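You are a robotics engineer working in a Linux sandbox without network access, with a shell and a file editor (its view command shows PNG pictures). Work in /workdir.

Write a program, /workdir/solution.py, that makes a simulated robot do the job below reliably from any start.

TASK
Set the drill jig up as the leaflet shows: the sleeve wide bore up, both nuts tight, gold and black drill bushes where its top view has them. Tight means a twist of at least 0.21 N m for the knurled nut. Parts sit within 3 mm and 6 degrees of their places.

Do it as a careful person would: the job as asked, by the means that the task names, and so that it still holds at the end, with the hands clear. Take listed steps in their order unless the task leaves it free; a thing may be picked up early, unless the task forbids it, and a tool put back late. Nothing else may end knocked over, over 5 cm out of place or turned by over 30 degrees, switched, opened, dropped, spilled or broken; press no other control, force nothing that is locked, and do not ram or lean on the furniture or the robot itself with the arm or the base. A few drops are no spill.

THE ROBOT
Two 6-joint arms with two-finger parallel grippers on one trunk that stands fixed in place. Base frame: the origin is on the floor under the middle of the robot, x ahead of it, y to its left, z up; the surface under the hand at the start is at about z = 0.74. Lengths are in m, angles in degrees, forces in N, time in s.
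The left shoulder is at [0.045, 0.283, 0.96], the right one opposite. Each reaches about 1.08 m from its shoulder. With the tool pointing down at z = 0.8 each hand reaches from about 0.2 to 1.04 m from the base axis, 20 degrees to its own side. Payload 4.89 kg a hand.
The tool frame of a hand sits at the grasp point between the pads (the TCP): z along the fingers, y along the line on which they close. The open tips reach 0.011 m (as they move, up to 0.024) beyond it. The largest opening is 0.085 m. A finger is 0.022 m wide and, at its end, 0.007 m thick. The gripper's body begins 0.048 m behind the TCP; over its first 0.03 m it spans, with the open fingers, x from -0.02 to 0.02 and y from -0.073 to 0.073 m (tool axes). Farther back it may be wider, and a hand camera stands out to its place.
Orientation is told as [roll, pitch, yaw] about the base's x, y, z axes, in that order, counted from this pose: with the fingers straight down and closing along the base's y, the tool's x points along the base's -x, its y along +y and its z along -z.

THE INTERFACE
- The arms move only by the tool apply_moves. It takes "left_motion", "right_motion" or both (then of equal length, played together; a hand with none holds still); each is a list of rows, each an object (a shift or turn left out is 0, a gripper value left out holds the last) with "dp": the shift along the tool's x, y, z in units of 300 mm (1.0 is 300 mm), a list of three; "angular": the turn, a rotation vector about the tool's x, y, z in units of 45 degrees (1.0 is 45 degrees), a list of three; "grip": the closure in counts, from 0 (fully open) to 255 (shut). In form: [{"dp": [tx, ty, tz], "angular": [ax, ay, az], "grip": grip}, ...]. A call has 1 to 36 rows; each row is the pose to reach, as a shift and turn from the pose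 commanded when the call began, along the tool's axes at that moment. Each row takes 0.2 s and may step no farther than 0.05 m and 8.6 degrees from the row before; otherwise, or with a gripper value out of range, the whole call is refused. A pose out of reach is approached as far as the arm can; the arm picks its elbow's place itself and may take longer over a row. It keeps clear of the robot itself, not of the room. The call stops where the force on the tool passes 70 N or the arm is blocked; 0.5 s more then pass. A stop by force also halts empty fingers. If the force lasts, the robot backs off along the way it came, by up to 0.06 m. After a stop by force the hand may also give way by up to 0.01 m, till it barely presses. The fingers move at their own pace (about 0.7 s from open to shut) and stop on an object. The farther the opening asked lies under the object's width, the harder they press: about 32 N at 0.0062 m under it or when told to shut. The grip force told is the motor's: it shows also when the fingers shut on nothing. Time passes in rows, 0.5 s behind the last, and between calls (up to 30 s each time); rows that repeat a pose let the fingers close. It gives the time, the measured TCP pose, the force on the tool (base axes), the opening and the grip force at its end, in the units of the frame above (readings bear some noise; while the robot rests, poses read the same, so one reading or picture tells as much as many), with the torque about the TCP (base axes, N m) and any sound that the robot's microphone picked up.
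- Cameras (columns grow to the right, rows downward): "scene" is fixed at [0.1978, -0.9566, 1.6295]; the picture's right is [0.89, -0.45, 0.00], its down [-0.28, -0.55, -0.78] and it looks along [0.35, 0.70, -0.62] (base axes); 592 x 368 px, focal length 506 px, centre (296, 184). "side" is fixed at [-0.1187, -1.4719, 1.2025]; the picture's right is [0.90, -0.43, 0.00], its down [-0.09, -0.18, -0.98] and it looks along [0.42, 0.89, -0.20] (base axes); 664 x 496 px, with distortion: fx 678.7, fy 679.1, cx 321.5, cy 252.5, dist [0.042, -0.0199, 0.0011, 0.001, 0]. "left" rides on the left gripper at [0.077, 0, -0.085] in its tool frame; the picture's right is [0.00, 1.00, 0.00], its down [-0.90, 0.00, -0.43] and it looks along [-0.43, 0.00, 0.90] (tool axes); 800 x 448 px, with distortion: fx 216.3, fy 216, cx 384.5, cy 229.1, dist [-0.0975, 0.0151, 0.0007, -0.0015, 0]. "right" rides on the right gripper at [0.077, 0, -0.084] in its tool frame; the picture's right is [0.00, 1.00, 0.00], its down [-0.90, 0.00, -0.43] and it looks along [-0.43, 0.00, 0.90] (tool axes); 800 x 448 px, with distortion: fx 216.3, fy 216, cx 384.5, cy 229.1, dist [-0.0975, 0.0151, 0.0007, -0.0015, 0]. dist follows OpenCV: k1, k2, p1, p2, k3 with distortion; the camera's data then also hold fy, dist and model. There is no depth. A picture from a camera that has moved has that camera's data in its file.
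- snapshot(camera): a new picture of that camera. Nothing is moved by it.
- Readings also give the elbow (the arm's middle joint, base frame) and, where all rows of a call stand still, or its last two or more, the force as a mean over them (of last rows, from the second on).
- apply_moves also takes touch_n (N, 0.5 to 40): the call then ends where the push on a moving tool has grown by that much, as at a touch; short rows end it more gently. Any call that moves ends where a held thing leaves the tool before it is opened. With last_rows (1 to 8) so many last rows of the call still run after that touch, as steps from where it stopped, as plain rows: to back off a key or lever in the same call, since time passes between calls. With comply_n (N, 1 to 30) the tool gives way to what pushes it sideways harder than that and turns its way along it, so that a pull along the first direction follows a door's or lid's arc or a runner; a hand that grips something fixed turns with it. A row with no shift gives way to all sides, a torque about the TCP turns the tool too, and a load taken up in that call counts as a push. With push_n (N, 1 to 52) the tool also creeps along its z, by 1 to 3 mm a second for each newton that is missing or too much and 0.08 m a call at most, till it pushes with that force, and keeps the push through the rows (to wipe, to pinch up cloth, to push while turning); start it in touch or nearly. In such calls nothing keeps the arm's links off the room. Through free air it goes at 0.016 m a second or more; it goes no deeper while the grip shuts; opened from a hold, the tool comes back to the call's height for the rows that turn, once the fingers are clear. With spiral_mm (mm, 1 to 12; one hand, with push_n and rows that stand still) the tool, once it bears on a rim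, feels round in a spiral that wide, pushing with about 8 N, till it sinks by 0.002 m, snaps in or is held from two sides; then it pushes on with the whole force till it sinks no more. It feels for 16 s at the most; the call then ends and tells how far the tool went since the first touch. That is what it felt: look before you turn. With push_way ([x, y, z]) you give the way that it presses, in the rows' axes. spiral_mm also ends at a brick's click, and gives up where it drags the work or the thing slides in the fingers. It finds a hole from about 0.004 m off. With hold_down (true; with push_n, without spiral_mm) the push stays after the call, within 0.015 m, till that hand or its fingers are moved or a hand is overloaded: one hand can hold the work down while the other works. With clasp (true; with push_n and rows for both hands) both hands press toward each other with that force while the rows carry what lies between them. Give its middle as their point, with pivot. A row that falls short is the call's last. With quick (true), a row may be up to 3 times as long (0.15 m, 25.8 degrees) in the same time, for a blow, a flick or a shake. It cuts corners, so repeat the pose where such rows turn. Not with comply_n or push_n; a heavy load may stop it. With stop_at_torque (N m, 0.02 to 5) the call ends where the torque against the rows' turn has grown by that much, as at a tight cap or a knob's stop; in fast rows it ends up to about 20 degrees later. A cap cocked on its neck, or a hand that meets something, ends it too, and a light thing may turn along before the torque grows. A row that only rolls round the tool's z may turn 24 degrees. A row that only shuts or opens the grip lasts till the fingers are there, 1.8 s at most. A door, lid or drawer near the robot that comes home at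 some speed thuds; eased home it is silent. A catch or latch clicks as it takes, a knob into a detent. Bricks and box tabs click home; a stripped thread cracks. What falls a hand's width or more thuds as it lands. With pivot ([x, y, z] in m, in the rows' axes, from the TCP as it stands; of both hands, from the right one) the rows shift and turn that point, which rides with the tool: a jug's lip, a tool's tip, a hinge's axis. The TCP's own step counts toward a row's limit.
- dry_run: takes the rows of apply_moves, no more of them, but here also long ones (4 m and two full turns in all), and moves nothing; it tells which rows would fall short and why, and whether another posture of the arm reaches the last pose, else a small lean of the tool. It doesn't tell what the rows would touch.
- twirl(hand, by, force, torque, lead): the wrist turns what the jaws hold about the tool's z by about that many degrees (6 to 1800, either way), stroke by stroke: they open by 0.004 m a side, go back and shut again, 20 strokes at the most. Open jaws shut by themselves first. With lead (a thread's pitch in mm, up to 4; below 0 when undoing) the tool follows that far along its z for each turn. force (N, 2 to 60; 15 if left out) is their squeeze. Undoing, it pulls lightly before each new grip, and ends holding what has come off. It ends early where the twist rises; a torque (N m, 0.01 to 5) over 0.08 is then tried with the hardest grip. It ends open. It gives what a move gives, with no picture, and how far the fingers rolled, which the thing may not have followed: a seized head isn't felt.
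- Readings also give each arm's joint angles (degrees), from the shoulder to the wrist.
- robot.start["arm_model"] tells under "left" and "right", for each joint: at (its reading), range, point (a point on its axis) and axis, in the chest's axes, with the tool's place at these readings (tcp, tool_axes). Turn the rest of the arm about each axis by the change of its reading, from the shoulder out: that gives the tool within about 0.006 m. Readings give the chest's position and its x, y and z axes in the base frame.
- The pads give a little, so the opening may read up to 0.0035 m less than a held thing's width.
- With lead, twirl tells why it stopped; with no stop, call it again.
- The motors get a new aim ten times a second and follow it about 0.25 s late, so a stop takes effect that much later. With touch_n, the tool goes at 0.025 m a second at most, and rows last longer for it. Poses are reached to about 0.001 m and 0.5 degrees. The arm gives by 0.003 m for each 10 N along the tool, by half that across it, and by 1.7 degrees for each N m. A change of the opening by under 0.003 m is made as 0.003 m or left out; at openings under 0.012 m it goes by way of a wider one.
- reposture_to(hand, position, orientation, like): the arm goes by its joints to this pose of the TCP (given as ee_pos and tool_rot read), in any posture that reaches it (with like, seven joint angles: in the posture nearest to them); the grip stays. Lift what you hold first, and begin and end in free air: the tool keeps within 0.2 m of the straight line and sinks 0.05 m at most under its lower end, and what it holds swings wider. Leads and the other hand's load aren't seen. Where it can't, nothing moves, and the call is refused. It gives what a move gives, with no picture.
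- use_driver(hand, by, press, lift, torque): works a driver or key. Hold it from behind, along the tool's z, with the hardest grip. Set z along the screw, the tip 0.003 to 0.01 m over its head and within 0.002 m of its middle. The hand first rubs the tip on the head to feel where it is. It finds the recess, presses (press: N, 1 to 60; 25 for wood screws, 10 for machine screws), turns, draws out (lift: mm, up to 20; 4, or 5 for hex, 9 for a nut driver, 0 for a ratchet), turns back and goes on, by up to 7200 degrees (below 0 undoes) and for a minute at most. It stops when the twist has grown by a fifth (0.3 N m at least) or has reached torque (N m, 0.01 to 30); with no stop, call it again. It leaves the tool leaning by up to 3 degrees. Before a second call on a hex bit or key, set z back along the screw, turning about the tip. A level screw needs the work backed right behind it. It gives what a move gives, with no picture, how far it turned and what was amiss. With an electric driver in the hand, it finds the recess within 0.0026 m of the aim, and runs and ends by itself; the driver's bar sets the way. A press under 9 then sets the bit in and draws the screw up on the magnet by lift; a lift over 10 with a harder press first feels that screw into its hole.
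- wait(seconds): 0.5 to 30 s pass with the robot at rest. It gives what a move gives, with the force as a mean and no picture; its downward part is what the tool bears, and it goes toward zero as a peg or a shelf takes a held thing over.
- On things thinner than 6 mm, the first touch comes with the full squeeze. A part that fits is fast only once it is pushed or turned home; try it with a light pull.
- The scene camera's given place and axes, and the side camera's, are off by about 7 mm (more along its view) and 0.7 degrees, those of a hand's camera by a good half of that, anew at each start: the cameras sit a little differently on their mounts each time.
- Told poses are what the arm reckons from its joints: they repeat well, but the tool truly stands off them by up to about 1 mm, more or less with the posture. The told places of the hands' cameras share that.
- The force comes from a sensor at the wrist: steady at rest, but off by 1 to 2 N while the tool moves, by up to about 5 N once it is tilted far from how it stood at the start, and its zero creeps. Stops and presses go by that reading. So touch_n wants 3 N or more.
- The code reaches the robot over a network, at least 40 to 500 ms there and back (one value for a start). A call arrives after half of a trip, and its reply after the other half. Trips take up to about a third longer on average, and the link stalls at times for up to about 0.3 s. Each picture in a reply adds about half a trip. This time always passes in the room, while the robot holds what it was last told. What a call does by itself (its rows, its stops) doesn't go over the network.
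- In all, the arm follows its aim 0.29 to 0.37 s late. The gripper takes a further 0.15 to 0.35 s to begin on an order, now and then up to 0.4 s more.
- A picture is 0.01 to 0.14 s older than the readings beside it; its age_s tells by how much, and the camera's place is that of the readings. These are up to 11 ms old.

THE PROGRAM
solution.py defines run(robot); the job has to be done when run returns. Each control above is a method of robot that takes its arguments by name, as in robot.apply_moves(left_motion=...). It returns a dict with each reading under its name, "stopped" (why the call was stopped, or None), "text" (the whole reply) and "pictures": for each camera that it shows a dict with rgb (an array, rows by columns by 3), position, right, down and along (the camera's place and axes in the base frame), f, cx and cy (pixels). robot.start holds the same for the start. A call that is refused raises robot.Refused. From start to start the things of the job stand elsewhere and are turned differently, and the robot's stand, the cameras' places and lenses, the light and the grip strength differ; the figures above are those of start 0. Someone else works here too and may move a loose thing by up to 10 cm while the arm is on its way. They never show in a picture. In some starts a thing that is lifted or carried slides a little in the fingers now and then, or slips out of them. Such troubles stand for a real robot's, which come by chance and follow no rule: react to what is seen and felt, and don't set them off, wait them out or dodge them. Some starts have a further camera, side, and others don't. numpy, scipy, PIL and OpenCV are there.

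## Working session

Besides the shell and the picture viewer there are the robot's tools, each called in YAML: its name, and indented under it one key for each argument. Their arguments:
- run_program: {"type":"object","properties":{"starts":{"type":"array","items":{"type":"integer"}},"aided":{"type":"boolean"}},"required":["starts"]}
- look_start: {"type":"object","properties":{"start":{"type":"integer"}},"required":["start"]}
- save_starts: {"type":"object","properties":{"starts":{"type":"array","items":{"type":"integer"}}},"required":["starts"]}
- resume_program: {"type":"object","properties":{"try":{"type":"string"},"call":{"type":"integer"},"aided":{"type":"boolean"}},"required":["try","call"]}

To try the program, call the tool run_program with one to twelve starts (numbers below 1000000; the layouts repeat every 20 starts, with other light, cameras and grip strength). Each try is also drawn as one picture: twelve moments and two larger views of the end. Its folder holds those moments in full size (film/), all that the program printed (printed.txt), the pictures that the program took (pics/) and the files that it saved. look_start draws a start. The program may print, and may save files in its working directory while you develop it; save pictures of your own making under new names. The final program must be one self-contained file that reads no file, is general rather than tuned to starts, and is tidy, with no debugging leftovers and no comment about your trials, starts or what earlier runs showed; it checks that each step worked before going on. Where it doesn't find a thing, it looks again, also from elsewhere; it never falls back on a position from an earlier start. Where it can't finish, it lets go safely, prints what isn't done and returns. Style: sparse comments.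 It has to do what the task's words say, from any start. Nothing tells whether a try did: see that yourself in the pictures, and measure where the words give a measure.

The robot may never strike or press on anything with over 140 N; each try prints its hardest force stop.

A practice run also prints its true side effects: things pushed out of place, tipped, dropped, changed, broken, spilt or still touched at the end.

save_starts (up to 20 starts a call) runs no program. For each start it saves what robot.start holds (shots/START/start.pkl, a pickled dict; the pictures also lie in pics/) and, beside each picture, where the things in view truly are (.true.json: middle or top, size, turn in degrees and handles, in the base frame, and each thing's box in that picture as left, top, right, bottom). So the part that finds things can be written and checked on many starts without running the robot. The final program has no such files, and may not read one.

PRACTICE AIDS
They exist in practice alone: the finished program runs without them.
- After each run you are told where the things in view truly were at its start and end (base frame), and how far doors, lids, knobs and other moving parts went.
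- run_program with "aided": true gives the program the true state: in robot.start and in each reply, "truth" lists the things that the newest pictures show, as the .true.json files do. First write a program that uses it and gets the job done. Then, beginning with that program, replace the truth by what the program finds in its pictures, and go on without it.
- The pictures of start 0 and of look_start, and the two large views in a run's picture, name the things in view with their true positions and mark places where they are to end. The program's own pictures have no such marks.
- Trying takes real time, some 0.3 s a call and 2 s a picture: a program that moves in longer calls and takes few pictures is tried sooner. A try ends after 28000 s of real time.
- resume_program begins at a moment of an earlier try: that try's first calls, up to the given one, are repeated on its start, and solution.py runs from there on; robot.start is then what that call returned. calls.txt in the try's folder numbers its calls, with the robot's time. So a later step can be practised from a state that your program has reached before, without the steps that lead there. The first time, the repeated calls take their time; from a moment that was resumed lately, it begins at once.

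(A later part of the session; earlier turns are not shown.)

View /workdir/runs/007_start15/film.png

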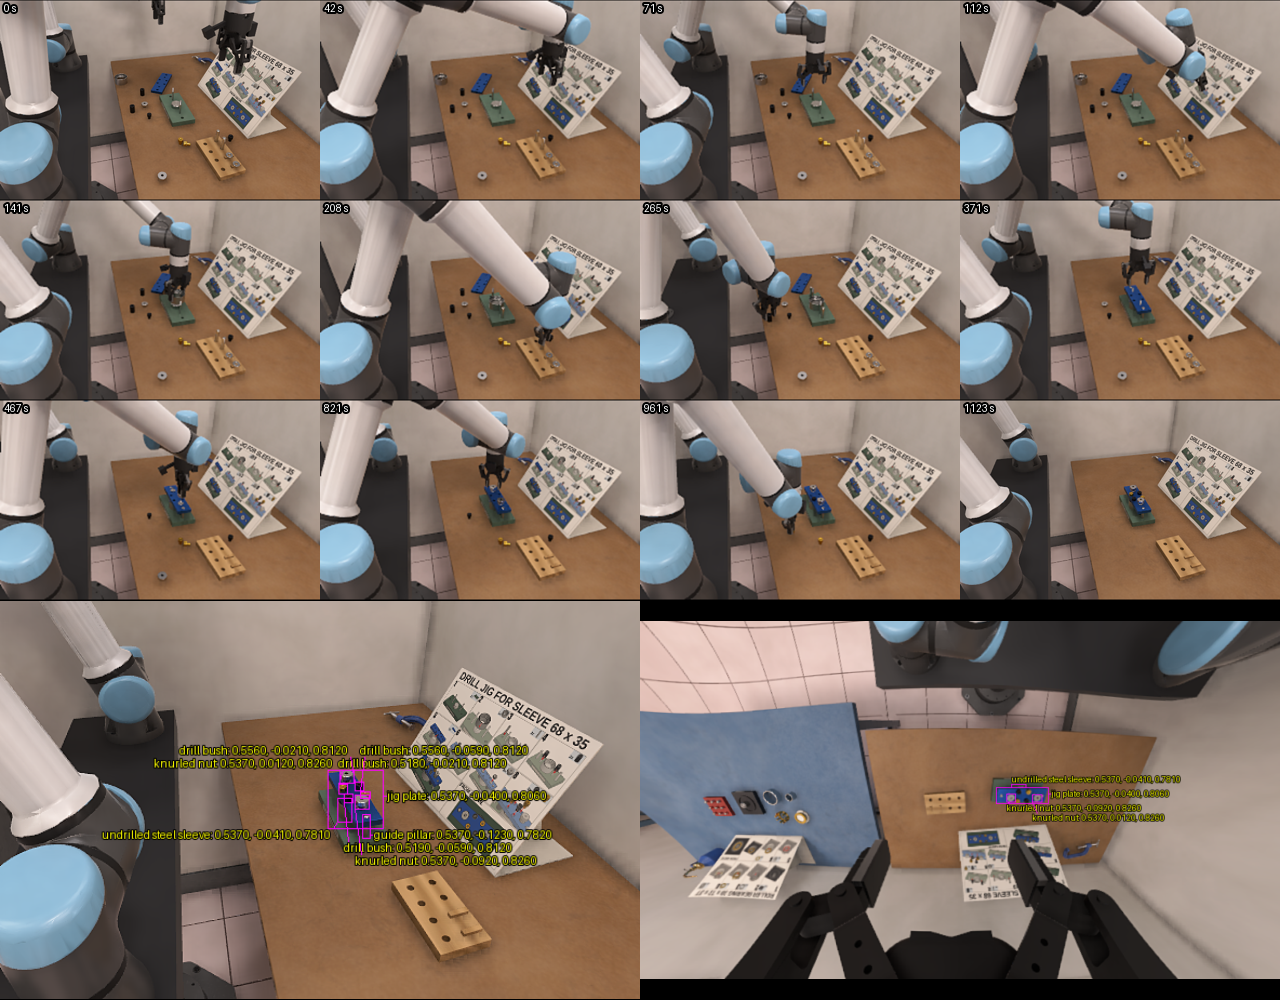

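```bash
cd /workdir; wc -l src/*.py; cat dev/mk.sh; cat src/a_shapes.py; cat src/b_vision.py
```

```text
  203 src/a_shapes.py
  274 src/b_vision.py
  287 src/c_scene.py
  247 src/d_arm.py
  145 src/e_plan.py
  316 src/f_job.py
  152 src/z_dev.py
 1624 total
#!/bin/sh
# no argument: dev/sol.py only; "dev": also solution.py with the harness; "final": solution.py clean
cd /workdir/src && cat [a-y]_*.py > /workdir/dev/sol.py
[ "$1" = dev ] && cat /workdir/dev/sol.py z_dev.py $2 > /workdir/solution.py
[ "$1" = final ] && cp /workdir/dev/sol.py /workdir/solution.py
exit 0
"""Sets the drill jig up as its leaflet shows, guided by the two hand cameras and by touch."""
from collections import namedtuple
from contextlib import suppress
from functools import cache, cached_property
from itertools import islice, product

import cv2
import numpy as np
from scipy.ndimage import gaussian_filter1d, maximum_filter
from scipy.optimize import least_squares
from scipy.spatial.transform import Rotation

MM = 0.001
UP = np.array([0.0, 0.0, 1.0])
norm = np.linalg.norm


class Trouble(Exception):
    """A step that did not work and may be tried again."""


class Unfinished(Exception):
    """The job can't be taken any further."""


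def turn(vector):
    return cv2.Rodrigues(np.asarray(vector, float))[0]


def unit(v):
    return v / np.maximum(norm(v, axis=-1, keepdims=True), 1e-12)


def ramp(x, low, high):
    return np.clip((x - low) / (high - low), 0, 1)


def grid(xs, ys, z):
    x, y = np.meshgrid(xs, ys, indexing='ij')
    return np.stack([x, y, np.zeros_like(x) + z], -1)


def compass(count):
    angle = np.arange(count) * 2 * np.pi / count
    return np.stack([np.cos(angle), np.sin(angle), 0 * angle], 1)


# ---------------------------------------------------------------- shapes

class Solid:
    """A box, or a round bar or tube along z. Sizes are given in mm."""

    def __init__(self, width, bottom, top, bore=0, at=(0, 0)):
        self.round = np.isscalar(width)
        self.half = np.r_[np.broadcast_to(width, 2), top - bottom] * MM / 2
        self.centre = np.r_[at, (bottom + top) / 2] * MM
        self.bore = bore * MM / 2

    def distance(self, points):
        x, y, z = np.moveaxis(np.abs(points - self.centre), -1, 0)
        if self.round:
            radius = np.hypot(x, y)
            x, y = radius - self.half[0], (self.bore - radius if self.bore else radius - 1)
        else:
            x, y = x - self.half[0], y - self.half[1]
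        z = z - self.half[2]
        outside = np.sqrt(np.maximum(x, 0) ** 2 + np.maximum(y, 0) ** 2 + np.maximum(z, 0) ** 2)
        return outside + np.minimum(np.maximum(np.maximum(x, y), z), 0)

    def skin(self, step):
        """Points on the faces of the box round this solid."""
        axes = [np.linspace(-1, 1, int(np.ceil(2 * h / step)) + 1) for h in self.half]
        points = np.stack(np.meshgrid(*axes), -1).reshape(-1, 3)
        return self.centre + self.half * points[np.abs(points).max(1) == 1]

    def walls(self):
        """Convex point sets that cover the sides."""
        if self.round:
            return [self.centre + self.half * np.vstack([compass(20) + UP, compass(20) - UP])]
        corners = np.array(list(product((-1, 1), repeat=3)))
        return [self.centre + self.half * corners[corners[:, i] == s] for i in (0, 1) for s in (-1, 1)]


class Kind:
    """A sort of thing. Its first solid is the one that is gripped; its origin is at half its height."""

    def __init__(self, name, material, height, solids, circles=(), tips=None, two_way=False):
        self.name, self.material, self.solids, self.two_way = name, material, solids, two_way
        self.half = height * MM / 2
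        for solid in solids:
            solid.centre[2] -= self.half
        self.body = solids[0]
        self.width = 2 * self.body.half[1]
        self.reach = max(norm(np.abs(s.centre) + s.half) for s in solids)
        self.circles = [(np.array([x, y, z]) * MM - self.half * UP, d * MM / 2) for x, y, z, d in circles]
        self.tips = None if tips is None else tips * MM - self.half

    def distance(self, points):
        return np.min([solid.distance(points) for solid in self.solids], 0)

    @cached_property
    def surface(self):
        """Evenly spread points, their normals and the area that each stands for."""
        step = MM if self.body.round else 2 * MM
        box = np.r_[self.body.half[:2], self.half]
        points = np.stack(np.meshgrid(*[np.arange(step / 2 - h, h, step) for h in box]), -1).reshape(-1, 3)
        depth = self.distance(points)
        points = points[(depth <= 0) & (depth > -step)]
        count = min(len(points), 900)
        area = len(points) * (step / MM) ** 2 / count
        points = points[np.random.default_rng(0).permutation(len(points))[:count]]
        normals = unit(np.stack([self.distance(points + e) - self.distance(points - e) for e in np.eye(3) * 1e-4], 1))
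        return points - self.distance(points)[:, None] * normals, normals, area

    @cached_property
    def outline(self):
        """Points on the edges seen from above, their normals and the number of their edge."""
        edges = []
        for centre, radius in self.circles:
            ways = compass(int(np.clip(radius / MM * 3, 14, 48)))
            edges.append((centre + radius * ways, ways))
        if not self.body.round:
            along = np.linspace(-0.92, 0.92, 20)[:, None]
            sides = [(self.body.centre + self.body.half * (way + UP + along * np.cross(UP, way)), way + 0 * along)
                     for way in compass(4)]
            edges.append(tuple(np.vstack(part) for part in zip(*sides)))
        number = np.concatenate([np.full(len(points), i) for i, (points, _) in enumerate(edges)])
        return np.vstack([e[0] for e in edges]), np.vstack([e[1] for e in edges]), number

    def rests(self):
        """The ways it can rest on a level top, in groups: its axes and the height of its origin."""
        ends = [np.eye(3)] if self.two_way else [np.eye(3), turn([np.pi, 0, 0])]
        groups = [[(axes, self.half)] for axes in ends]
        if self.half > 5 * MM:
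            ways = compass(16)[:8 if self.two_way else 16]
            groups.append([(turn(way * np.pi / 2), self.width / 2) for way in ways])
        return groups


STUD, PILLAR_HOLE, BUSH_HOLE, BASE_TOP, STUD_TOP, BOSS_TOP = 52, 83, 19, 24, 89, 41
SIGNS = (-1, 1)
BASE = Kind('base', 'green', BASE_TOP,
            [Solid((210, 100), 0, BASE_TOP), Solid(46, BASE_TOP, BOSS_TOP)]
            + [Solid(8, BASE_TOP, STUD_TOP, at=(s * STUD, 0)) for s in SIGNS],
            [(s * PILLAR_HOLE, 0, BASE_TOP, 12.4) for s in SIGNS] + [(s * STUD, 0, STUD_TOP, 6.2) for s in SIGNS])
HOLDER = Kind('holder', 'wood', 20,
              [Solid((170, 95), 0, 20)] + [Solid((6, 30), 20, 28, at=(u, 23.5)) for u in (22, 62)],
              [(u, -22.5, 20, 13.4) for u in (-60, -20, 20, 60)])
PLATE = Kind('plate', 'blue', 14, [Solid((198, 58), 0, 14)],
             [(s * PILLAR_HOLE, 0, 14, 12.5) for s in SIGNS] + [(s * STUD, 0, 14, 9.6) for s in SIGNS]
             + [(s * BUSH_HOLE, t * BUSH_HOLE, 14, 12.2) for s in SIGNS for t in SIGNS], tips=3, two_way=True)
SLEEVE = Kind('sleeve', 'steel', 35, [Solid(68, 0, 35, 60), Solid(68, 0, 20, 46.6)], [(0, 0, 35, 67)], tips=10)
PILLAR = Kind('pillar', 'steel', 68, [Solid(12, 0, 68)], [(0, 0, 68, 9.2)], tips=46, two_way=True)
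SPACER = Kind('spacer', 'black', 35, [Solid(22, 0, 35, 10)], [(0, 0, 35, 21.5), (0, 0, 35, 10)], tips=15, two_way=True)
WASHER = Kind('washer', 'steel', 4, [Solid(23, 0, 4, 9)], [(0, 0, 4, 22.5), (0, 0, 4, 9)], tips=-1.5, two_way=True)
NUT = Kind('nut', 'steel', 19, [Solid(30, 8, 19, 8), Solid(20, 0, 12, 8)], [(0, 0, 19, 29), (0, 0, 19, 8)], tips=7)
GOLD_BUSH, BLACK_BUSH = (
    Kind(colour + ' bush', colour, 26, [Solid(19, 14, 26, 6), Solid(12, 0, 20, 6)], [(0, 0, 26, 18), (0, 0, 26, 6)],
         tips=15.5) for colour in ('gold', 'black'))
LEAFLET = Kind('leaflet', 'paper', 4, [Solid((300, 420), 0, 4, at=(150, 0))])
LEAFLET_LEAN = np.radians(62)


class Thing:
    def __init__(self, kind, centre, axes):
        self.kind, self.centre, self.axes = kind, np.array(centre, float), np.array(axes, float)
        self.lost, self.dropped, self.quality = False, False, 0.0

    def world(self, points):
        return points @ self.axes.T + self.centre

    def local(self, points):
        return (points - self.centre) @ self.axes

    def distance(self, points):
        return self.kind.distance(self.local(points))

    def moved(self, change):
        return Thing(self.kind, self.centre + change[:3], turn(change[3:]) @ self.axes)

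    def adopt(self, other):
        self.centre, self.axes, self.quality = other.centre.copy(), other.axes, other.quality
        self.lost = self.dropped = False
        if self.kind.two_way and self.axes[2, 2] < 0:
            self.axes = self.axes * [1, -1, -1]

    def near(self, other, margin=0.0):
        return norm(self.centre - other.centre) < self.kind.reach + other.kind.reach + margin

    @property
    def tilt(self):
        return np.degrees(np.arccos(np.clip(self.axes[2, 2], -1, 1)))

    @property
    def skin(self):
        return self.world(self.kind.surface[0])



def unseen(kind):
    thing = Thing(kind, [np.nan] * 3, np.eye(3))
    thing.lost = True
    return thing

# ---------------------------------------------------------------- pictures

LENS_SPREAD = np.array([0.004] * 3 + [0.008] * 3 + [0.012, 1.5, 1.5, 0.003])


def tip_reach(width):
    """How far the fingertips stand beyond the TCP at this opening."""
    return np.sqrt(0.0575 ** 2 - (width / 2 - 0.0055) ** 2) - 0.033


class Camera:
    """What is learnt about a hand's camera."""

    def __init__(self):
        self.lens = np.zeros(10)  # corrections to its place, turn, focal length, centre and k1
        self.casts = []  # the table's colour in each of its pictures


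class View:
    def __init__(self, picture, camera, tool, width, table):
        self.rgb = np.asarray(picture['rgb'], np.float32)
        self.camera, self.lens, self.tool = camera, camera.lens, tool
        self.mount = np.array(picture['position'], float)
        u, _, vt = np.linalg.svd(np.stack([picture['right'], picture['down'], picture['along']], 1))
        self.mount_axes = u @ vt
        self.focal = np.array([picture['f'], picture.get('fy', picture['f'])])
        self.middle = np.array([picture['cx'], picture['cy']]) - 0.5
        self.dist = np.array(picture.get('dist', [0] * 5), float)
        self.clear = self.mask(self.past_fingers(width))
        self.maps = self.materials(table)

    def pose(self, lens=None):
        lens = self.lens if lens is None else lens
        return self.mount + self.mount_axes @ lens[:3], self.mount_axes @ turn(lens[3:6])

    def project(self, points, lens=None):
        lens = self.lens if lens is None else lens
        eye, axes = self.pose(lens)
        x, y, z = np.moveaxis((points - eye) @ axes, -1, 0)
        z = np.maximum(z, np.hypot(x, y) / 3 + 1e-9)
        x, y = x / z, y / z
        k1, k2, p1, p2, k3 = self.dist
        r2 = x * x + y * y
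        k = 1 + r2 * (k1 + lens[9] + r2 * (k2 + r2 * k3))
        bent = np.stack([x * k + 2 * p1 * x * y + p2 * (r2 + 2 * x * x),
                         y * k + 2 * p2 * x * y + p1 * (r2 + 2 * y * y)], -1)
        return bent * (self.focal * (1 + lens[6])) + (self.middle + lens[7:9])

    @staticmethod
    def pixels(image, places):
        flat = places.reshape(-1, places.shape[-2], 2).astype(np.float32)
        values = cv2.remap(image, flat, None, cv2.INTER_LINEAR)
        return values.reshape(places.shape[:-1] + image.shape[2:])

    def sample(self, image, points):
        return self.pixels(image, self.project(points))

    @cached_property
    def sights(self):
        """The lines of sight of every other pixel, in the camera's axes."""
        rows, columns = self.rgb.shape[:2]
        places = grid(np.arange(0.5, rows, 2), np.arange(0.5, columns, 2), 0)[..., 1::-1]
        matrix = np.eye(3)
        matrix[:2] = np.c_[np.diag(self.focal * (1 + self.lens[6])), self.middle + self.lens[7:9]]
        flat = cv2.undistortPoints(places.reshape(-1, 1, 2).copy(), matrix, self.dist).reshape(places.shape)
        return np.dstack([flat, np.ones(flat.shape[:2])])

    def hits(self, origin, axes):
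        """Where the lines of sight meet the plane z = 0 of a frame, in that frame; far off if they don't."""
        eye, own = self.pose()
        start, ways = (eye - origin) @ axes, self.sights @ own.T @ axes
        length = -start[2] / np.where(ways[..., 2] * start[2] < -1e-9, ways[..., 2], -1e-6 * start[2])
        return start + length[..., None] * ways

    def mask(self, coarse):
        return cv2.resize(coarse.astype(np.float32), self.rgb.shape[1::-1])

    def past_fingers(self, width):
        tcp, axes = self.tool
        free = norm(self.sights[..., :2], axis=-1) < 1.6
        for face in np.linspace(-0.012, 0.012, 7):
            y, z, _ = np.moveaxis(self.hits(tcp + face * axes[:, 0], np.roll(axes, -1, 1)), -1, 0)
            free &= (z > tip_reach(width) + 0.004) | ((np.abs(y) < width / 2 - 0.003) & (z > -0.04))
        return free

    def materials(self, table):
        """For each material a map from -1 to 1, by colour against the bare table in the same picture."""
        smooth = cv2.GaussianBlur(self.rgb, (0, 0), 0.7)
        bare = table.bare()
        seen = self.sample(self.clear, bare) > 0.99
        white = np.median(self.sample(smooth, bare)[seen], 0) if seen.sum() > 20 else np.median(smooth, (0, 1))
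        white = np.log(white + 8)
        self.camera.casts.append(white - white[1])
        red, light, blue = np.moveaxis(np.log(smooth + 8) - white[1] - np.mean(self.camera.casts, 0), -1, 0)
        u, v = red - light, blue - light
        cool, tint = 0.81 * v - 0.58 * u, 0.81 * u + 0.58 * v
        grey = ramp(cool, 0.09, 0.29) * ramp(tint, -0.15, -0.07) * ramp(v, 0.65, 0.5)
        plain = ramp(np.hypot(u, v), 0.25, 0.13)
        gold = ramp(-v - 0.6 * u, 0.15, 0.38) * ramp(v, 0, -0.15)
        glare = ramp(smooth[..., 0], 215, 240) * (1 - plain) * cv2.dilate(gold, np.ones((19, 19)))
        maps = {'green': ramp(tint, -0.05, -0.15) * ramp(u, -0.15, -0.3) * ramp(v, 0.5, 0.35),
                'blue': ramp(v - u, 0.75, 1.15),
                'gold': np.maximum(gold, 0.9 * glare),
                'steel': grey * ramp(light, -1.1, -0.5),
                'black': np.maximum(ramp(light, -0.55, -1.1) * ramp(v, 0.7, 0.5), grey * ramp(light, 0.5, -0.4)),
                'paper': ramp(cool, 0.09, 0.25) * ramp(light, -0.3, 0),
                'table': plain * ramp(light, -1.1, -0.7)}
        for name in ('gold', 'black'):
            # Blur eats into the outlines of these two.
            maps[name] = cv2.dilate(maps[name], cv2.getStructuringElement(cv2.MORPH_CROSS, (3, 3)))
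        maps = {name: 2 * value - 1 for name, value in maps.items()}
        maps['wood'] = np.clip(light, -1, 0.8) * plain - 0.4 * (1 - plain)
        return {name: (value * self.clear).astype(np.float32) for name, value in maps.items()}

    def in_sight(self, points, things):
        """Which of the points no thing hides from the camera."""
        ways = unit(self.pose()[0] - points)
        free = np.ones(len(points), bool)
        for thing in things:
            start = norm(points - thing.centre, axis=1).max() + thing.kind.reach
            steps = np.arange(0.002, min(start, 0.12), 0.003)[:, None, None]
            free &= thing.distance(points + steps * ways).min(0) > -0.0003
        return free

    def edges(self, points, normals, face, reach):
        """The strongest change of colour within reach (pixels) of each edge point, along its normal."""
        places = self.project(points)
        along = unit(self.project(points + 1e-4 * np.cross(face, normals)) - places)
        across = along[:, ::-1] * [1, -1]
        offsets = np.arange(-reach - 3, reach + 3.01, 0.25)
        line = places[:, None] + offsets[:, None] * across[:, None]
        profile = np.mean([self.pixels(self.rgb, line + s * along[:, None]) for s in (-1, 0, 1)], 0)
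        slope = 4 * norm(gaussian_filter1d(profile, 3.0, axis=1, order=1), axis=2)
        best, rows = slope[:, 12:-12].argmax(1) + 12, np.arange(len(points))
        before, peak, after = (slope[rows, best + i] for i in (-1, 0, 1))
        offset = offsets[best] + 0.125 * np.clip((before - after) / np.minimum(before - 2 * peak + after, -1e-6), -2, 2)
        good = (peak > 4) & (peak >= before) & (peak >= after) & (self.pixels(self.clear, line).min(1) > 0.5)
        return places + offset[:, None] * across, across, good


def fit_edges(thing, views, spread, reaches, others=(), frame=np.eye(3), calibrate=False):
    """Moves a thing's outline onto the edges in the views. Returns it with the share of edges that agree.

    spread: how far it may shift along and turn about the frame's axes. calibrate: also fits the views' lens."""
    points, normals, number = thing.kind.outline
    lens, count = views[0].lens, number.max() + 1
    scale = np.r_[spread, np.full(count, 0.3 * MM), LENS_SPREAD * calibrate]
    free = scale > 0
    start = np.r_[np.zeros(6 + count), lens]

    def unpack(x):
        full = start.copy()
        full[free] = x * scale[free]
        placed = thing.moved(np.r_[frame @ full[:3], frame @ full[3:6]])
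        return placed, placed.world(points + full[6 + number, None] * normals), full[-len(lens):]

    def gaps(x):
        _, edge, trial = unpack(x)
        return np.concatenate([np.sum((view.project(edge[good], trial if calibrate else None) - places) * across, 1)
                               for view, places, across, good in found])

    def misfit(x, soft):
        gap = gaps(x)
        return np.r_[np.sign(gap) * soft * np.sqrt(np.log1p((gap / soft) ** 2)), 1.2 * x]

    x = start[free] / scale[free]
    for reach in reaches:
        placed, edge, _ = unpack(x)
        found, expected = [], 0
        for view in views:
            places, across, good = view.edges(edge, normals @ placed.axes.T, placed.axes[:, 2], reach)
            shown = view.in_sight(edge + MM * placed.axes[:, 2], [placed, *others])
            shown &= view.sample(view.clear, edge) > 0.99
            found.append((view, places[good & shown], across[good & shown], good & shown))
            expected += shown.sum()
        x = least_squares(misfit, x, args=[max(0.4, reach / 4)], max_nfev=12).x
        if calibrate:
            lens[:] = unpack(x)[2]
    return unpack(x)[0], np.sum(np.abs(gaps(x)) < 0.8) / max(expected, 8)


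def top_down(views, images, points):
    """The views' mean of their images at these points, and how many views see each."""
    total = count = 0
    for view, image in zip(views, images):
        places = view.project(points)
        total, count = total + view.pixels(image, places), count + view.pixels(view.clear, places)
    return total / np.maximum(count, 1).reshape(count.shape + (1,) * (total.ndim - count.ndim)), count


def find_slab(kind, views, images, low, high, level):
    """Where the top of a flat, oblong thing best fits the views, and how well."""
    step = 2.5 * MM
    points = grid(*[np.arange(a - 0.11, b + 0.11, step) for a, b in zip(low, high)], level + 2 * kind.half)
    image, _ = top_down(views, images, points)
    cells = grid(*[np.arange(-52, 53) * step] * 2, 0)
    best = (-np.inf, None)
    for yaw in np.radians(np.arange(0, 360 if kind is HOLDER else 180, 4)):
        axes = turn(yaw * UP)
        local = cells @ axes
        rim = (np.abs(local) - kind.body.half)[..., :2].max(-1)
        inside, band = rim < 0, (rim > 0) & (rim < 0.012)
        kernel = inside / inside.sum() - band / band.sum()
        if kind is HOLDER:
            holes = np.any([norm((local - c)[..., :2], axis=-1) < 0.8 * r for c, r in kind.circles], 0)
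            kernel += inside / inside.sum() - holes / holes.sum()
        score = cv2.filter2D(image, -1, kernel, borderType=cv2.BORDER_CONSTANT)[44:-44, 44:-44]
        at = np.unravel_index(score.argmax(), score.shape)
        if score[at] > best[0]:
            best = (score[at], Thing(kind, points[44:, 44:][at] - kind.half * UP, axes))
    return best[1], best[0]


class Match:
    """How much of its material the views show where a thing is supposed to be."""

    def __init__(self, thing, views, others):
        self.thing, self.views, self.others = thing, views, others
        points, normals, area = thing.kind.surface
        places, normals = thing.world(points), normals @ thing.axes.T
        near = [thing] + [other for other in others if other.near(thing, 0.04)]
        self.samples, self.area, self.looks = [], 1e-6, 0.0
        for view in views:
            ways = unit(view.pose()[0] - places)
            facing = np.sum(normals * ways, 1)
            weight = area * np.maximum(facing, 0) * ways[:, 2] ** 2
            if thing.kind.material == 'steel':
                # Steel looks grey only where it mirrors something above the table.
                weight *= ramp(2 * facing * normals[:, 2] - ways[:, 2], -0.1, 0.3)
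            use = np.flatnonzero((weight > 0) & (view.sample(view.clear, places) > 0.5))
            if len(use):
                use = use[view.in_sight(places[use] + 0.5 * MM * normals[use], near)]
            if len(use):
                self.samples.append((view, points[use], weight[use]))
                self.area += weight[use].sum()
                self.looks += weight[use].sum() / weight.sum()

    def evidence(self, things, maps=None):
        total = np.zeros(len(things))
        for view, points, weight in self.samples:
            image = (view.maps if maps is None else maps[view])[self.thing.kind.material]
            total += view.sample(image, np.stack([thing.world(points) for thing in things])) @ weight
        return total

    def quality(self, maps=None):
        """From -1 to 1. What the maps put down to other things counts neither for nor against, up to a half."""
        own, whole = self.evidence([self.thing], maps)[0], self.evidence([self.thing])[0]
        return own / max(self.area - (whole - own), self.area / 2)

    def climb(self, moves, maps=None, floor=None):
        """The best fit that these moves, and fractions of them, lead to."""
        thing, size = self.thing, 1.0
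        for _ in range(40):
            trials = [thing] + [thing.moved(sign * size * move) for move in moves for sign in SIGNS]
            for trial in trials[1:] if floor else ():
                trial.centre[2] += max(0, floor - trial.skin[:, 2].min())
            best = self.evidence(trials, maps).argmax()
            thing, size = trials[best], size if best else size / 2
            if size < 0.1:
                break
        return Match(thing, self.views, self.others)


def moves_of(thing, free):
    """Small changes of pose: those on a level top, or all."""
    angle = min(0.2, 0.005 / thing.kind.reach)
    shifts = np.eye(6)[:3 if free else 2] * 0.003
    if free:
        axes = thing.axes.T[:2 if thing.kind.body.round else 3]
    else:
        axes = [] if thing.kind.body.round and abs(thing.axes[2, 2]) > 0.9 else [UP]
    return [*shifts, *(np.r_[0, 0, 0, angle * axis] for axis in axes)]
```

```bash
cd /workdir; cat src/c_scene.py
```

```text
# ---------------------------------------------------------------- the table and what is on it

GROUPS = ([SLEEVE], [SPACER, GOLD_BUSH, BLACK_BUSH], [NUT, PILLAR, WASHER])
SEARCHED = ('steel', 'black', 'gold')
ON_TOP = np.array([0.005, 0.005, 0, 0, 0, 0.1])
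IN_SPACE = np.array([0.005, 0.005, 0.005, 0.15, 0.15, 0.15])


class Scene:
    def __init__(self):
        self.level = 0.74
        self.low, self.high = np.array([0.4, -0.45]), np.array([0.7, 0.45])
        self.base = self.holder = self.leaflet = None
        self.loose, self.fitted, self.strays = [], [], []

    def bare(self):
        return grid(np.linspace(self.low[0] + 0.03, self.low[0] + 0.38, 20),
                    np.linspace(self.low[1] + 0.03, self.high[1] - 0.03, 50), self.level)

    def things(self, but=None):
        everything = [self.base, self.holder, self.leaflet, *self.loose, *self.fitted, *self.strays]
        return [thing for thing in everything if thing and not thing.lost and thing is not but]

    def floor(self, points):
        """The height of the level top under each point."""
        height = np.full(points.shape[:-1], self.level)
        for slab in self.things():
            if slab.kind in (BASE, HOLDER, PLATE) and slab.tilt < 3:
                local = (points - slab.centre)[..., :2] @ slab.axes[:2, :2]
                over = np.all(np.abs(local) < slab.kind.body.half[:2], -1)
                height = np.where(over, np.maximum(height, slab.centre[2] + slab.kind.half), height)
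        return height

    def walls(self, points):
        """How far the points are from the table top and from whatever stands round the table."""
        x, y, z = points.T
        return np.array([z - self.level, self.high[1] - y, y - self.low[1] + 0.15, self.high[0] + 0.1 - x])

    def survey_room(self, views):
        """Finds the table's edges and the leaflet."""
        step = 0.004
        xs = self.base.centre[0] + np.arange(-0.4, 0.5, step)
        ys = self.base.centre[1] + np.arange(-0.9, 0.9, step)
        images = [np.dstack([view.maps['table'], view.maps['paper']]) for view in views]
        table, paper = np.moveaxis(top_down(views, images, grid(xs, ys, self.level))[0], -1, 0)

        def edge(profile):
            return np.cumsum(profile - 1e-3).argmax()

        ahead, middle = np.searchsorted(xs, self.base.centre[0]), len(ys) // 2
        across = table[ahead - 40:ahead + 30].mean(0)
        near = ahead - edge(table[ahead::-1, middle - 100:middle + 100].mean(1))
        self.low = np.array([xs[near], ys[middle - edge(across[middle::-1])]])
        self.high = np.array([xs[ahead] + 0.36, ys[middle + edge(across[middle:])]])

        behind = (xs > xs[ahead] + 0.1)[:, None] & (np.abs(ys - ys[middle]) < 0.45)
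        white = cv2.morphologyEx(((paper > 0.3) & behind).astype(np.uint8), cv2.MORPH_CLOSE, np.ones((3, 3)))
        white = white.any(0) * white.argmax(0)
        x, y = xs[white[white > 0]], ys[white > 0]
        lines = [(np.abs(x - slope * (y - ys[middle]) - offset) < 1.2 * step)
                 for slope in np.linspace(-0.3, 0.3, 41) for offset in xs[ahead + 30:ahead + 80]]
        foot = max(lines, key=np.sum)
        if foot.sum() * step < 0.3:
            raise Trouble('the leaflet is not in sight')
        slope, offset = np.polyfit(y[foot], x[foot], 1)
        centre = ys[np.argmax([np.sum(0.215 > np.abs(y[foot] - at)) - abs(at - np.median(y[foot])) for at in ys])]
        self.leaflet = Thing(LEAFLET, [slope * centre + offset, centre, self.level],
                             turn(-np.arctan(slope) * UP) @ turn([0, -LEAFLET_LEAN, 0]))

    def top_view(self, view):
        """Finds the plate in the leaflet's view from above: its middle on the board and its scale."""
        board = grid(np.arange(0, 0.3, MM), np.arange(-0.21, 0.21, MM), 0)
        blue = (view.sample(view.maps['blue'], self.leaflet.world(board)) > 0.1).astype(np.uint8)
        shapes = []
        for contour in cv2.findContours(blue, cv2.RETR_EXTERNAL, cv2.CHAIN_APPROX_NONE)[0]:
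            (column, row), sides, _ = cv2.minAreaRect(contour)
            long, short = max(sides), min(sides)
            if short > 20 and 2.8 < long / short < 4.1 and cv2.boundingRect(contour)[3] < 1.3 * short:
                fill = cv2.contourArea(cv2.convexHull(contour)) / (long * short)
                shapes.append((fill, board[round(row), round(column)], long * MM / (2 * PLATE.body.half[0])))
        if not shapes:
            raise Trouble("the leaflet's top view is not in sight")
        return max(shapes, key=lambda shape: shape[0])[1:]

    def read_bushes(self, view):
        """The bush for each hole, by the signs of the hole's place ahead and to the left."""
        middle, scale = self.top_view(view)
        warmth = {}
        for signs in product(SIGNS, SIGNS):
            head = middle + scale * (np.r_[signs, 0] * BUSH_HOLE * MM + compass(16) * 6.5 * MM)
            red, _, blue = np.median(view.sample(view.rgb, self.leaflet.world(head)), 0)
            warmth[signs] = (red - blue) / (red + blue + 10)
        order = sorted(warmth, key=warmth.get)
        if warmth[order[2]] - warmth[order[1]] < 0.15:
            raise Trouble("the bushes in the leaflet's top view are not clear")
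        return dict(zip(order, (BLACK_BUSH, BLACK_BUSH, GOLD_BUSH, GOLD_BUSH)))

    def unexplained(self, view, known):
        """The view's maps, less what is off the table or belongs to a known thing."""
        on_table = view.hits(self.level * UP, np.eye(3))
        keep = np.all((on_table[..., :2] > self.low + 0.004) & (on_table[..., :2] < self.high + [0.05, -0.004]), -1)
        foot = (on_table - self.leaflet.centre) @ self.leaflet.axes
        keep &= (foot[..., 0] < -0.002) | (np.abs(foot[..., 1]) > LEAFLET.body.half[1] + 0.025)
        board = view.hits(self.leaflet.centre, self.leaflet.axes) - LEAFLET.body.centre
        keep &= np.any(np.abs(board[..., :2]) > LEAFLET.body.half[:2] + [0.004, 0.025], -1)
        keep = view.mask(keep)
        maps = {name: np.minimum(view.maps[name], keep) for name in (*SEARCHED, 'blue', 'wood')}
        for thing in known:
            self.explain(thing, view, maps)
        return maps

    @staticmethod
    def explain(thing, view, maps):
        cover = np.zeros(view.clear.shape, np.uint8)
        for solid in thing.kind.solids:
            for wall in solid.walls():
                hull = cv2.convexHull(np.round(view.project(thing.world(wall))).astype(np.int32))
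                cv2.fillConvexPoly(cover, hull, 1)
        cover = cv2.dilate(cover, np.ones((3, 3))) > 0
        for name in {'black', thing.kind.material, 'black' if thing.kind is HOLDER else 'steel'} & set(SEARCHED):
            maps[name] = np.where(cover, np.minimum(maps[name], 0), maps[name])

    def holder_places(self):
        if self.holder.lost:
            return []
        holes = product((-0.06, -0.02, 0.02, 0.06), (-0.0225, 0.0225))
        places = [(PILLAR, u, v, 0.029) for u, v in holes if min(u, v) < 0]
        places += [(WASHER, u, 0.0235, 0.020) for u in (0.022, 0.062)]
        return [Thing(kind, self.holder.world(np.array(place)), np.eye(3)) for kind, *place in places]

    def track(self, slab, views, low, high):
        """Follows the holder or the plate, if the views show its place."""
        others = [thing for thing in self.things(slab) if thing.kind in (BASE, SLEEVE)]
        if not slab.lost:
            if sum(view.sample(view.clear, slab.world(slab.kind.outline[0])).mean() for view in views) < 1.2:
                return
            fit, share = fit_edges(slab, views, ON_TOP, (4, 2, 1.5), others)
            if share > 0.6 and slab.tilt < 1:
                return slab.adopt(fit)
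        maps = {view: self.unexplained(view, ()) for view in views}
        images = [maps[view][slab.kind.material] for view in views]
        for rise in (0, 0.02, 0.05, 0.08) if slab.kind is PLATE else (0,):
            guess, score = find_slab(slab.kind, views, images, low - 0.03, high + 0.03, self.level + rise)
            if score < 0.5:
                continue
            fit, share = fit_edges(guess, views, ON_TOP, (4, 2, 1.5), others)
            if slab.kind is PLATE and (rise or share < 0.75):
                match = Match(guess, views, others)
                for _ in range(2):
                    match = match.climb(moves_of(match.thing, True), maps, self.level)
                leaning, better = fit_edges(match.thing, views, IN_SPACE, (5, 3, 2, 1.5), others)
                if rise or better > share + 0.1:
                    fit, share = leaning, better
            if share > 0.55:
                return slab.adopt(fit)
        slab.lost = True

    def update(self, views, low, high, places=()):
        """Brings what is known of the loose things between these corners up to date."""
        low, high = np.maximum(low, self.low), np.minimum(high, self.high)
        for slab in (self.holder, *self.loose):
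            if slab.kind in (HOLDER, PLATE):
                self.track(slab, views, low, high)

        def within(thing):
            return np.all((thing.centre[:2] > low) & (thing.centre[:2] < high))

        self.strays = [thing for thing in self.strays if not within(thing)]
        parts = [part for part in self.loose if part.kind is not PLATE and (part.lost or within(part))]
        known = [thing for thing in self.things(self.leaflet) if thing not in parts]
        places = [place for place in (*places, *self.holder_places(), *parts) if within(place) and not place.lost]
        found = Scan(self, views, known).run(low, high, places)
        for part in list(parts):
            same = [f for f in found if f.kind is part.kind and norm(f.centre - part.centre) < 0.012]
            if same and not part.lost:
                part.adopt(same[0])
                found.remove(same[0])
                parts.remove(part)
            elif not part.lost and Match(part, views, known).looks > 1.2:
                part.lost = True
        pairs = [(np.nan_to_num(norm((f.centre - part.centre)[:2])), part, f) for part in parts for f in found
                 if part.lost and f.kind is part.kind]
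        for way, part, f in sorted(pairs, key=lambda pair: pair[0] - 0.5 * pair[2].quality + pair[2].tilt / 900):
            if part.lost and f in found and way < 0.4:
                part.adopt(f)
                found.remove(f)
        self.strays += [f for f in found if f.quality > 0.7 and f.kind is not PILLAR]


class Scan:
    """One search for the small parts, in whichever way they stand or lie."""
    STEP, RISE, PAD = 2.5 * MM, 4 * MM, 16

    def __init__(self, scene, views, known):
        self.scene, self.views, self.known, self.found = scene, views, known, []
        self.maps = {view: scene.unexplained(view, known) for view in views}

    def run(self, low, high, places):
        margin = self.PAD * self.STEP
        points = grid(*[np.arange(a - margin, b + margin, self.STEP) for a, b in zip(low, high)], 0)
        points[..., 2] = self.scene.floor(points)
        images = [np.dstack([self.maps[view][name] for name in SEARCHED]) for view in self.views]
        layers = [top_down(self.views, images, points + height * UP) for height in np.arange(0, 0.073, self.RISE)]
        volume = np.array([np.moveaxis(mean * (count > 1.5)[..., None], -1, 0) for mean, count in layers])
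        points = points[self.PAD:-self.PAD, self.PAD:-self.PAD]
        for kinds in GROUPS:
            resting = [self.settle(seed) for kind in kinds for seed in self.seeds(kind, volume, points)
                       if self.has_room(seed, 0.006)]
            held = []
            for place in places:
                if place.kind in kinds and not self.has_room(place, MM):
                    match = Match(place, self.views, self.known).climb(np.eye(6)[:2] * MM, self.maps)
                    held += [match] if norm(match.thing.centre - place.centre) < 0.005 else []
                elif place.kind in kinds:
                    resting.append(self.settle(place))
            self.accept(resting, held, 0.45)
            poor = [m for m in resting if m.quality(self.maps) > 0]
            leaning = [(m, m.climb(moves_of(m.thing, True), self.maps, self.scene.level)) for m in poor]
            self.accept([free for m, free in leaning if free.quality(self.maps) > m.quality(self.maps) + 0.2], [], 0.45)
            self.accept(poor, held, 0.25)
            self.untangle([thing for thing in self.found if thing.kind in kinds])
        return self.found

    def untangle(self, things):
        """Parts that touch are fitted once more, each with the others taken as given."""
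        for thing in things:
            if any(other is not thing and other.distance(thing.skin).min() < MM for other in self.found):
                self.found.remove(thing)
                self.known.remove(thing)
                self.maps = {view: self.scene.unexplained(view, self.known) for view in self.views}
                self.accept([], [self.reconsider(Match(thing, self.views, self.known))], 0.25)

    def seeds(self, kind, volume, points):
        surface, normals, _ = kind.surface
        rows, columns = points.shape[:2]
        for rests in kind.rests():
            scores = []
            for axes, height in rests:
                top = (surface @ axes.T)[normals @ axes[2] > 0.7][:60] + height * UP
                cells = np.round(top / [self.STEP, self.STEP, self.RISE]).astype(int) + [self.PAD, self.PAD, 0]
                scores.append(np.mean([volume[k, SEARCHED.index(kind.material), i:i + rows, j:j + columns]
                                       for i, j, k in cells], 0))
            score, which = np.max(scores, 0), np.argmax(scores, 0)
            peaks = np.argwhere((score == maximum_filter(score, 9)) & (score > 0.05))
            for i, j in sorted(peaks, key=lambda at: -score[tuple(at)])[:10]:
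                axes, height = rests[which[i, j]]
                yield Thing(kind, points[i, j] + height * UP, axes)

    def settle(self, thing):
        return Match(thing, self.views, self.known).climb(moves_of(thing, False), self.maps)

    def has_room(self, thing, overlap=0.003):
        skin = thing.skin
        return all(other.distance(skin).min() > -overlap for other in (*self.known, self.scene.leaflet)
                   if other.near(thing))

    def evidence(self, match):
        return match.evidence([match.thing], self.maps)[0]

    def reconsider(self, match):
        """Tries every part of that material, in every way it can rest, on the same spot."""
        thing = match.thing
        spot = np.r_[thing.centre[:2], self.scene.floor(thing.centre)]
        kinds = [kind for kinds in GROUPS if thing.kind in kinds for kind in kinds if kind.material == thing.kind.material]
        rivals = [self.settle(Thing(kind, spot + height * UP, axes))
                  for kind in kinds for rests in kind.rests() for axes, height in rests[::2]]
        return max([match] + [m for m in rivals if m.looks > 1 and self.has_room(m.thing)], key=self.evidence)

    def accept(self, free, held, least):
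        """Takes the matches that explain most first. The held ones sit in a hole or on a stud."""
        while good := [m for m in free + held if m.quality(self.maps) > least and m.looks > 1]:
            best = max(good, key=lambda m: self.evidence(m) * (1.4 if m in held else 1))
            if best in held:
                held.remove(best)
            else:
                free.remove(best)
                if not self.has_room(best.thing):
                    continue
                if best.quality(self.maps) < 0.75:
                    best = self.reconsider(best)
            best.thing.quality = best.quality(self.maps)
            self.found.append(best.thing)
            self.known.append(best.thing)
            for view in self.views:
                self.scene.explain(best.thing, view, self.maps[view])
```

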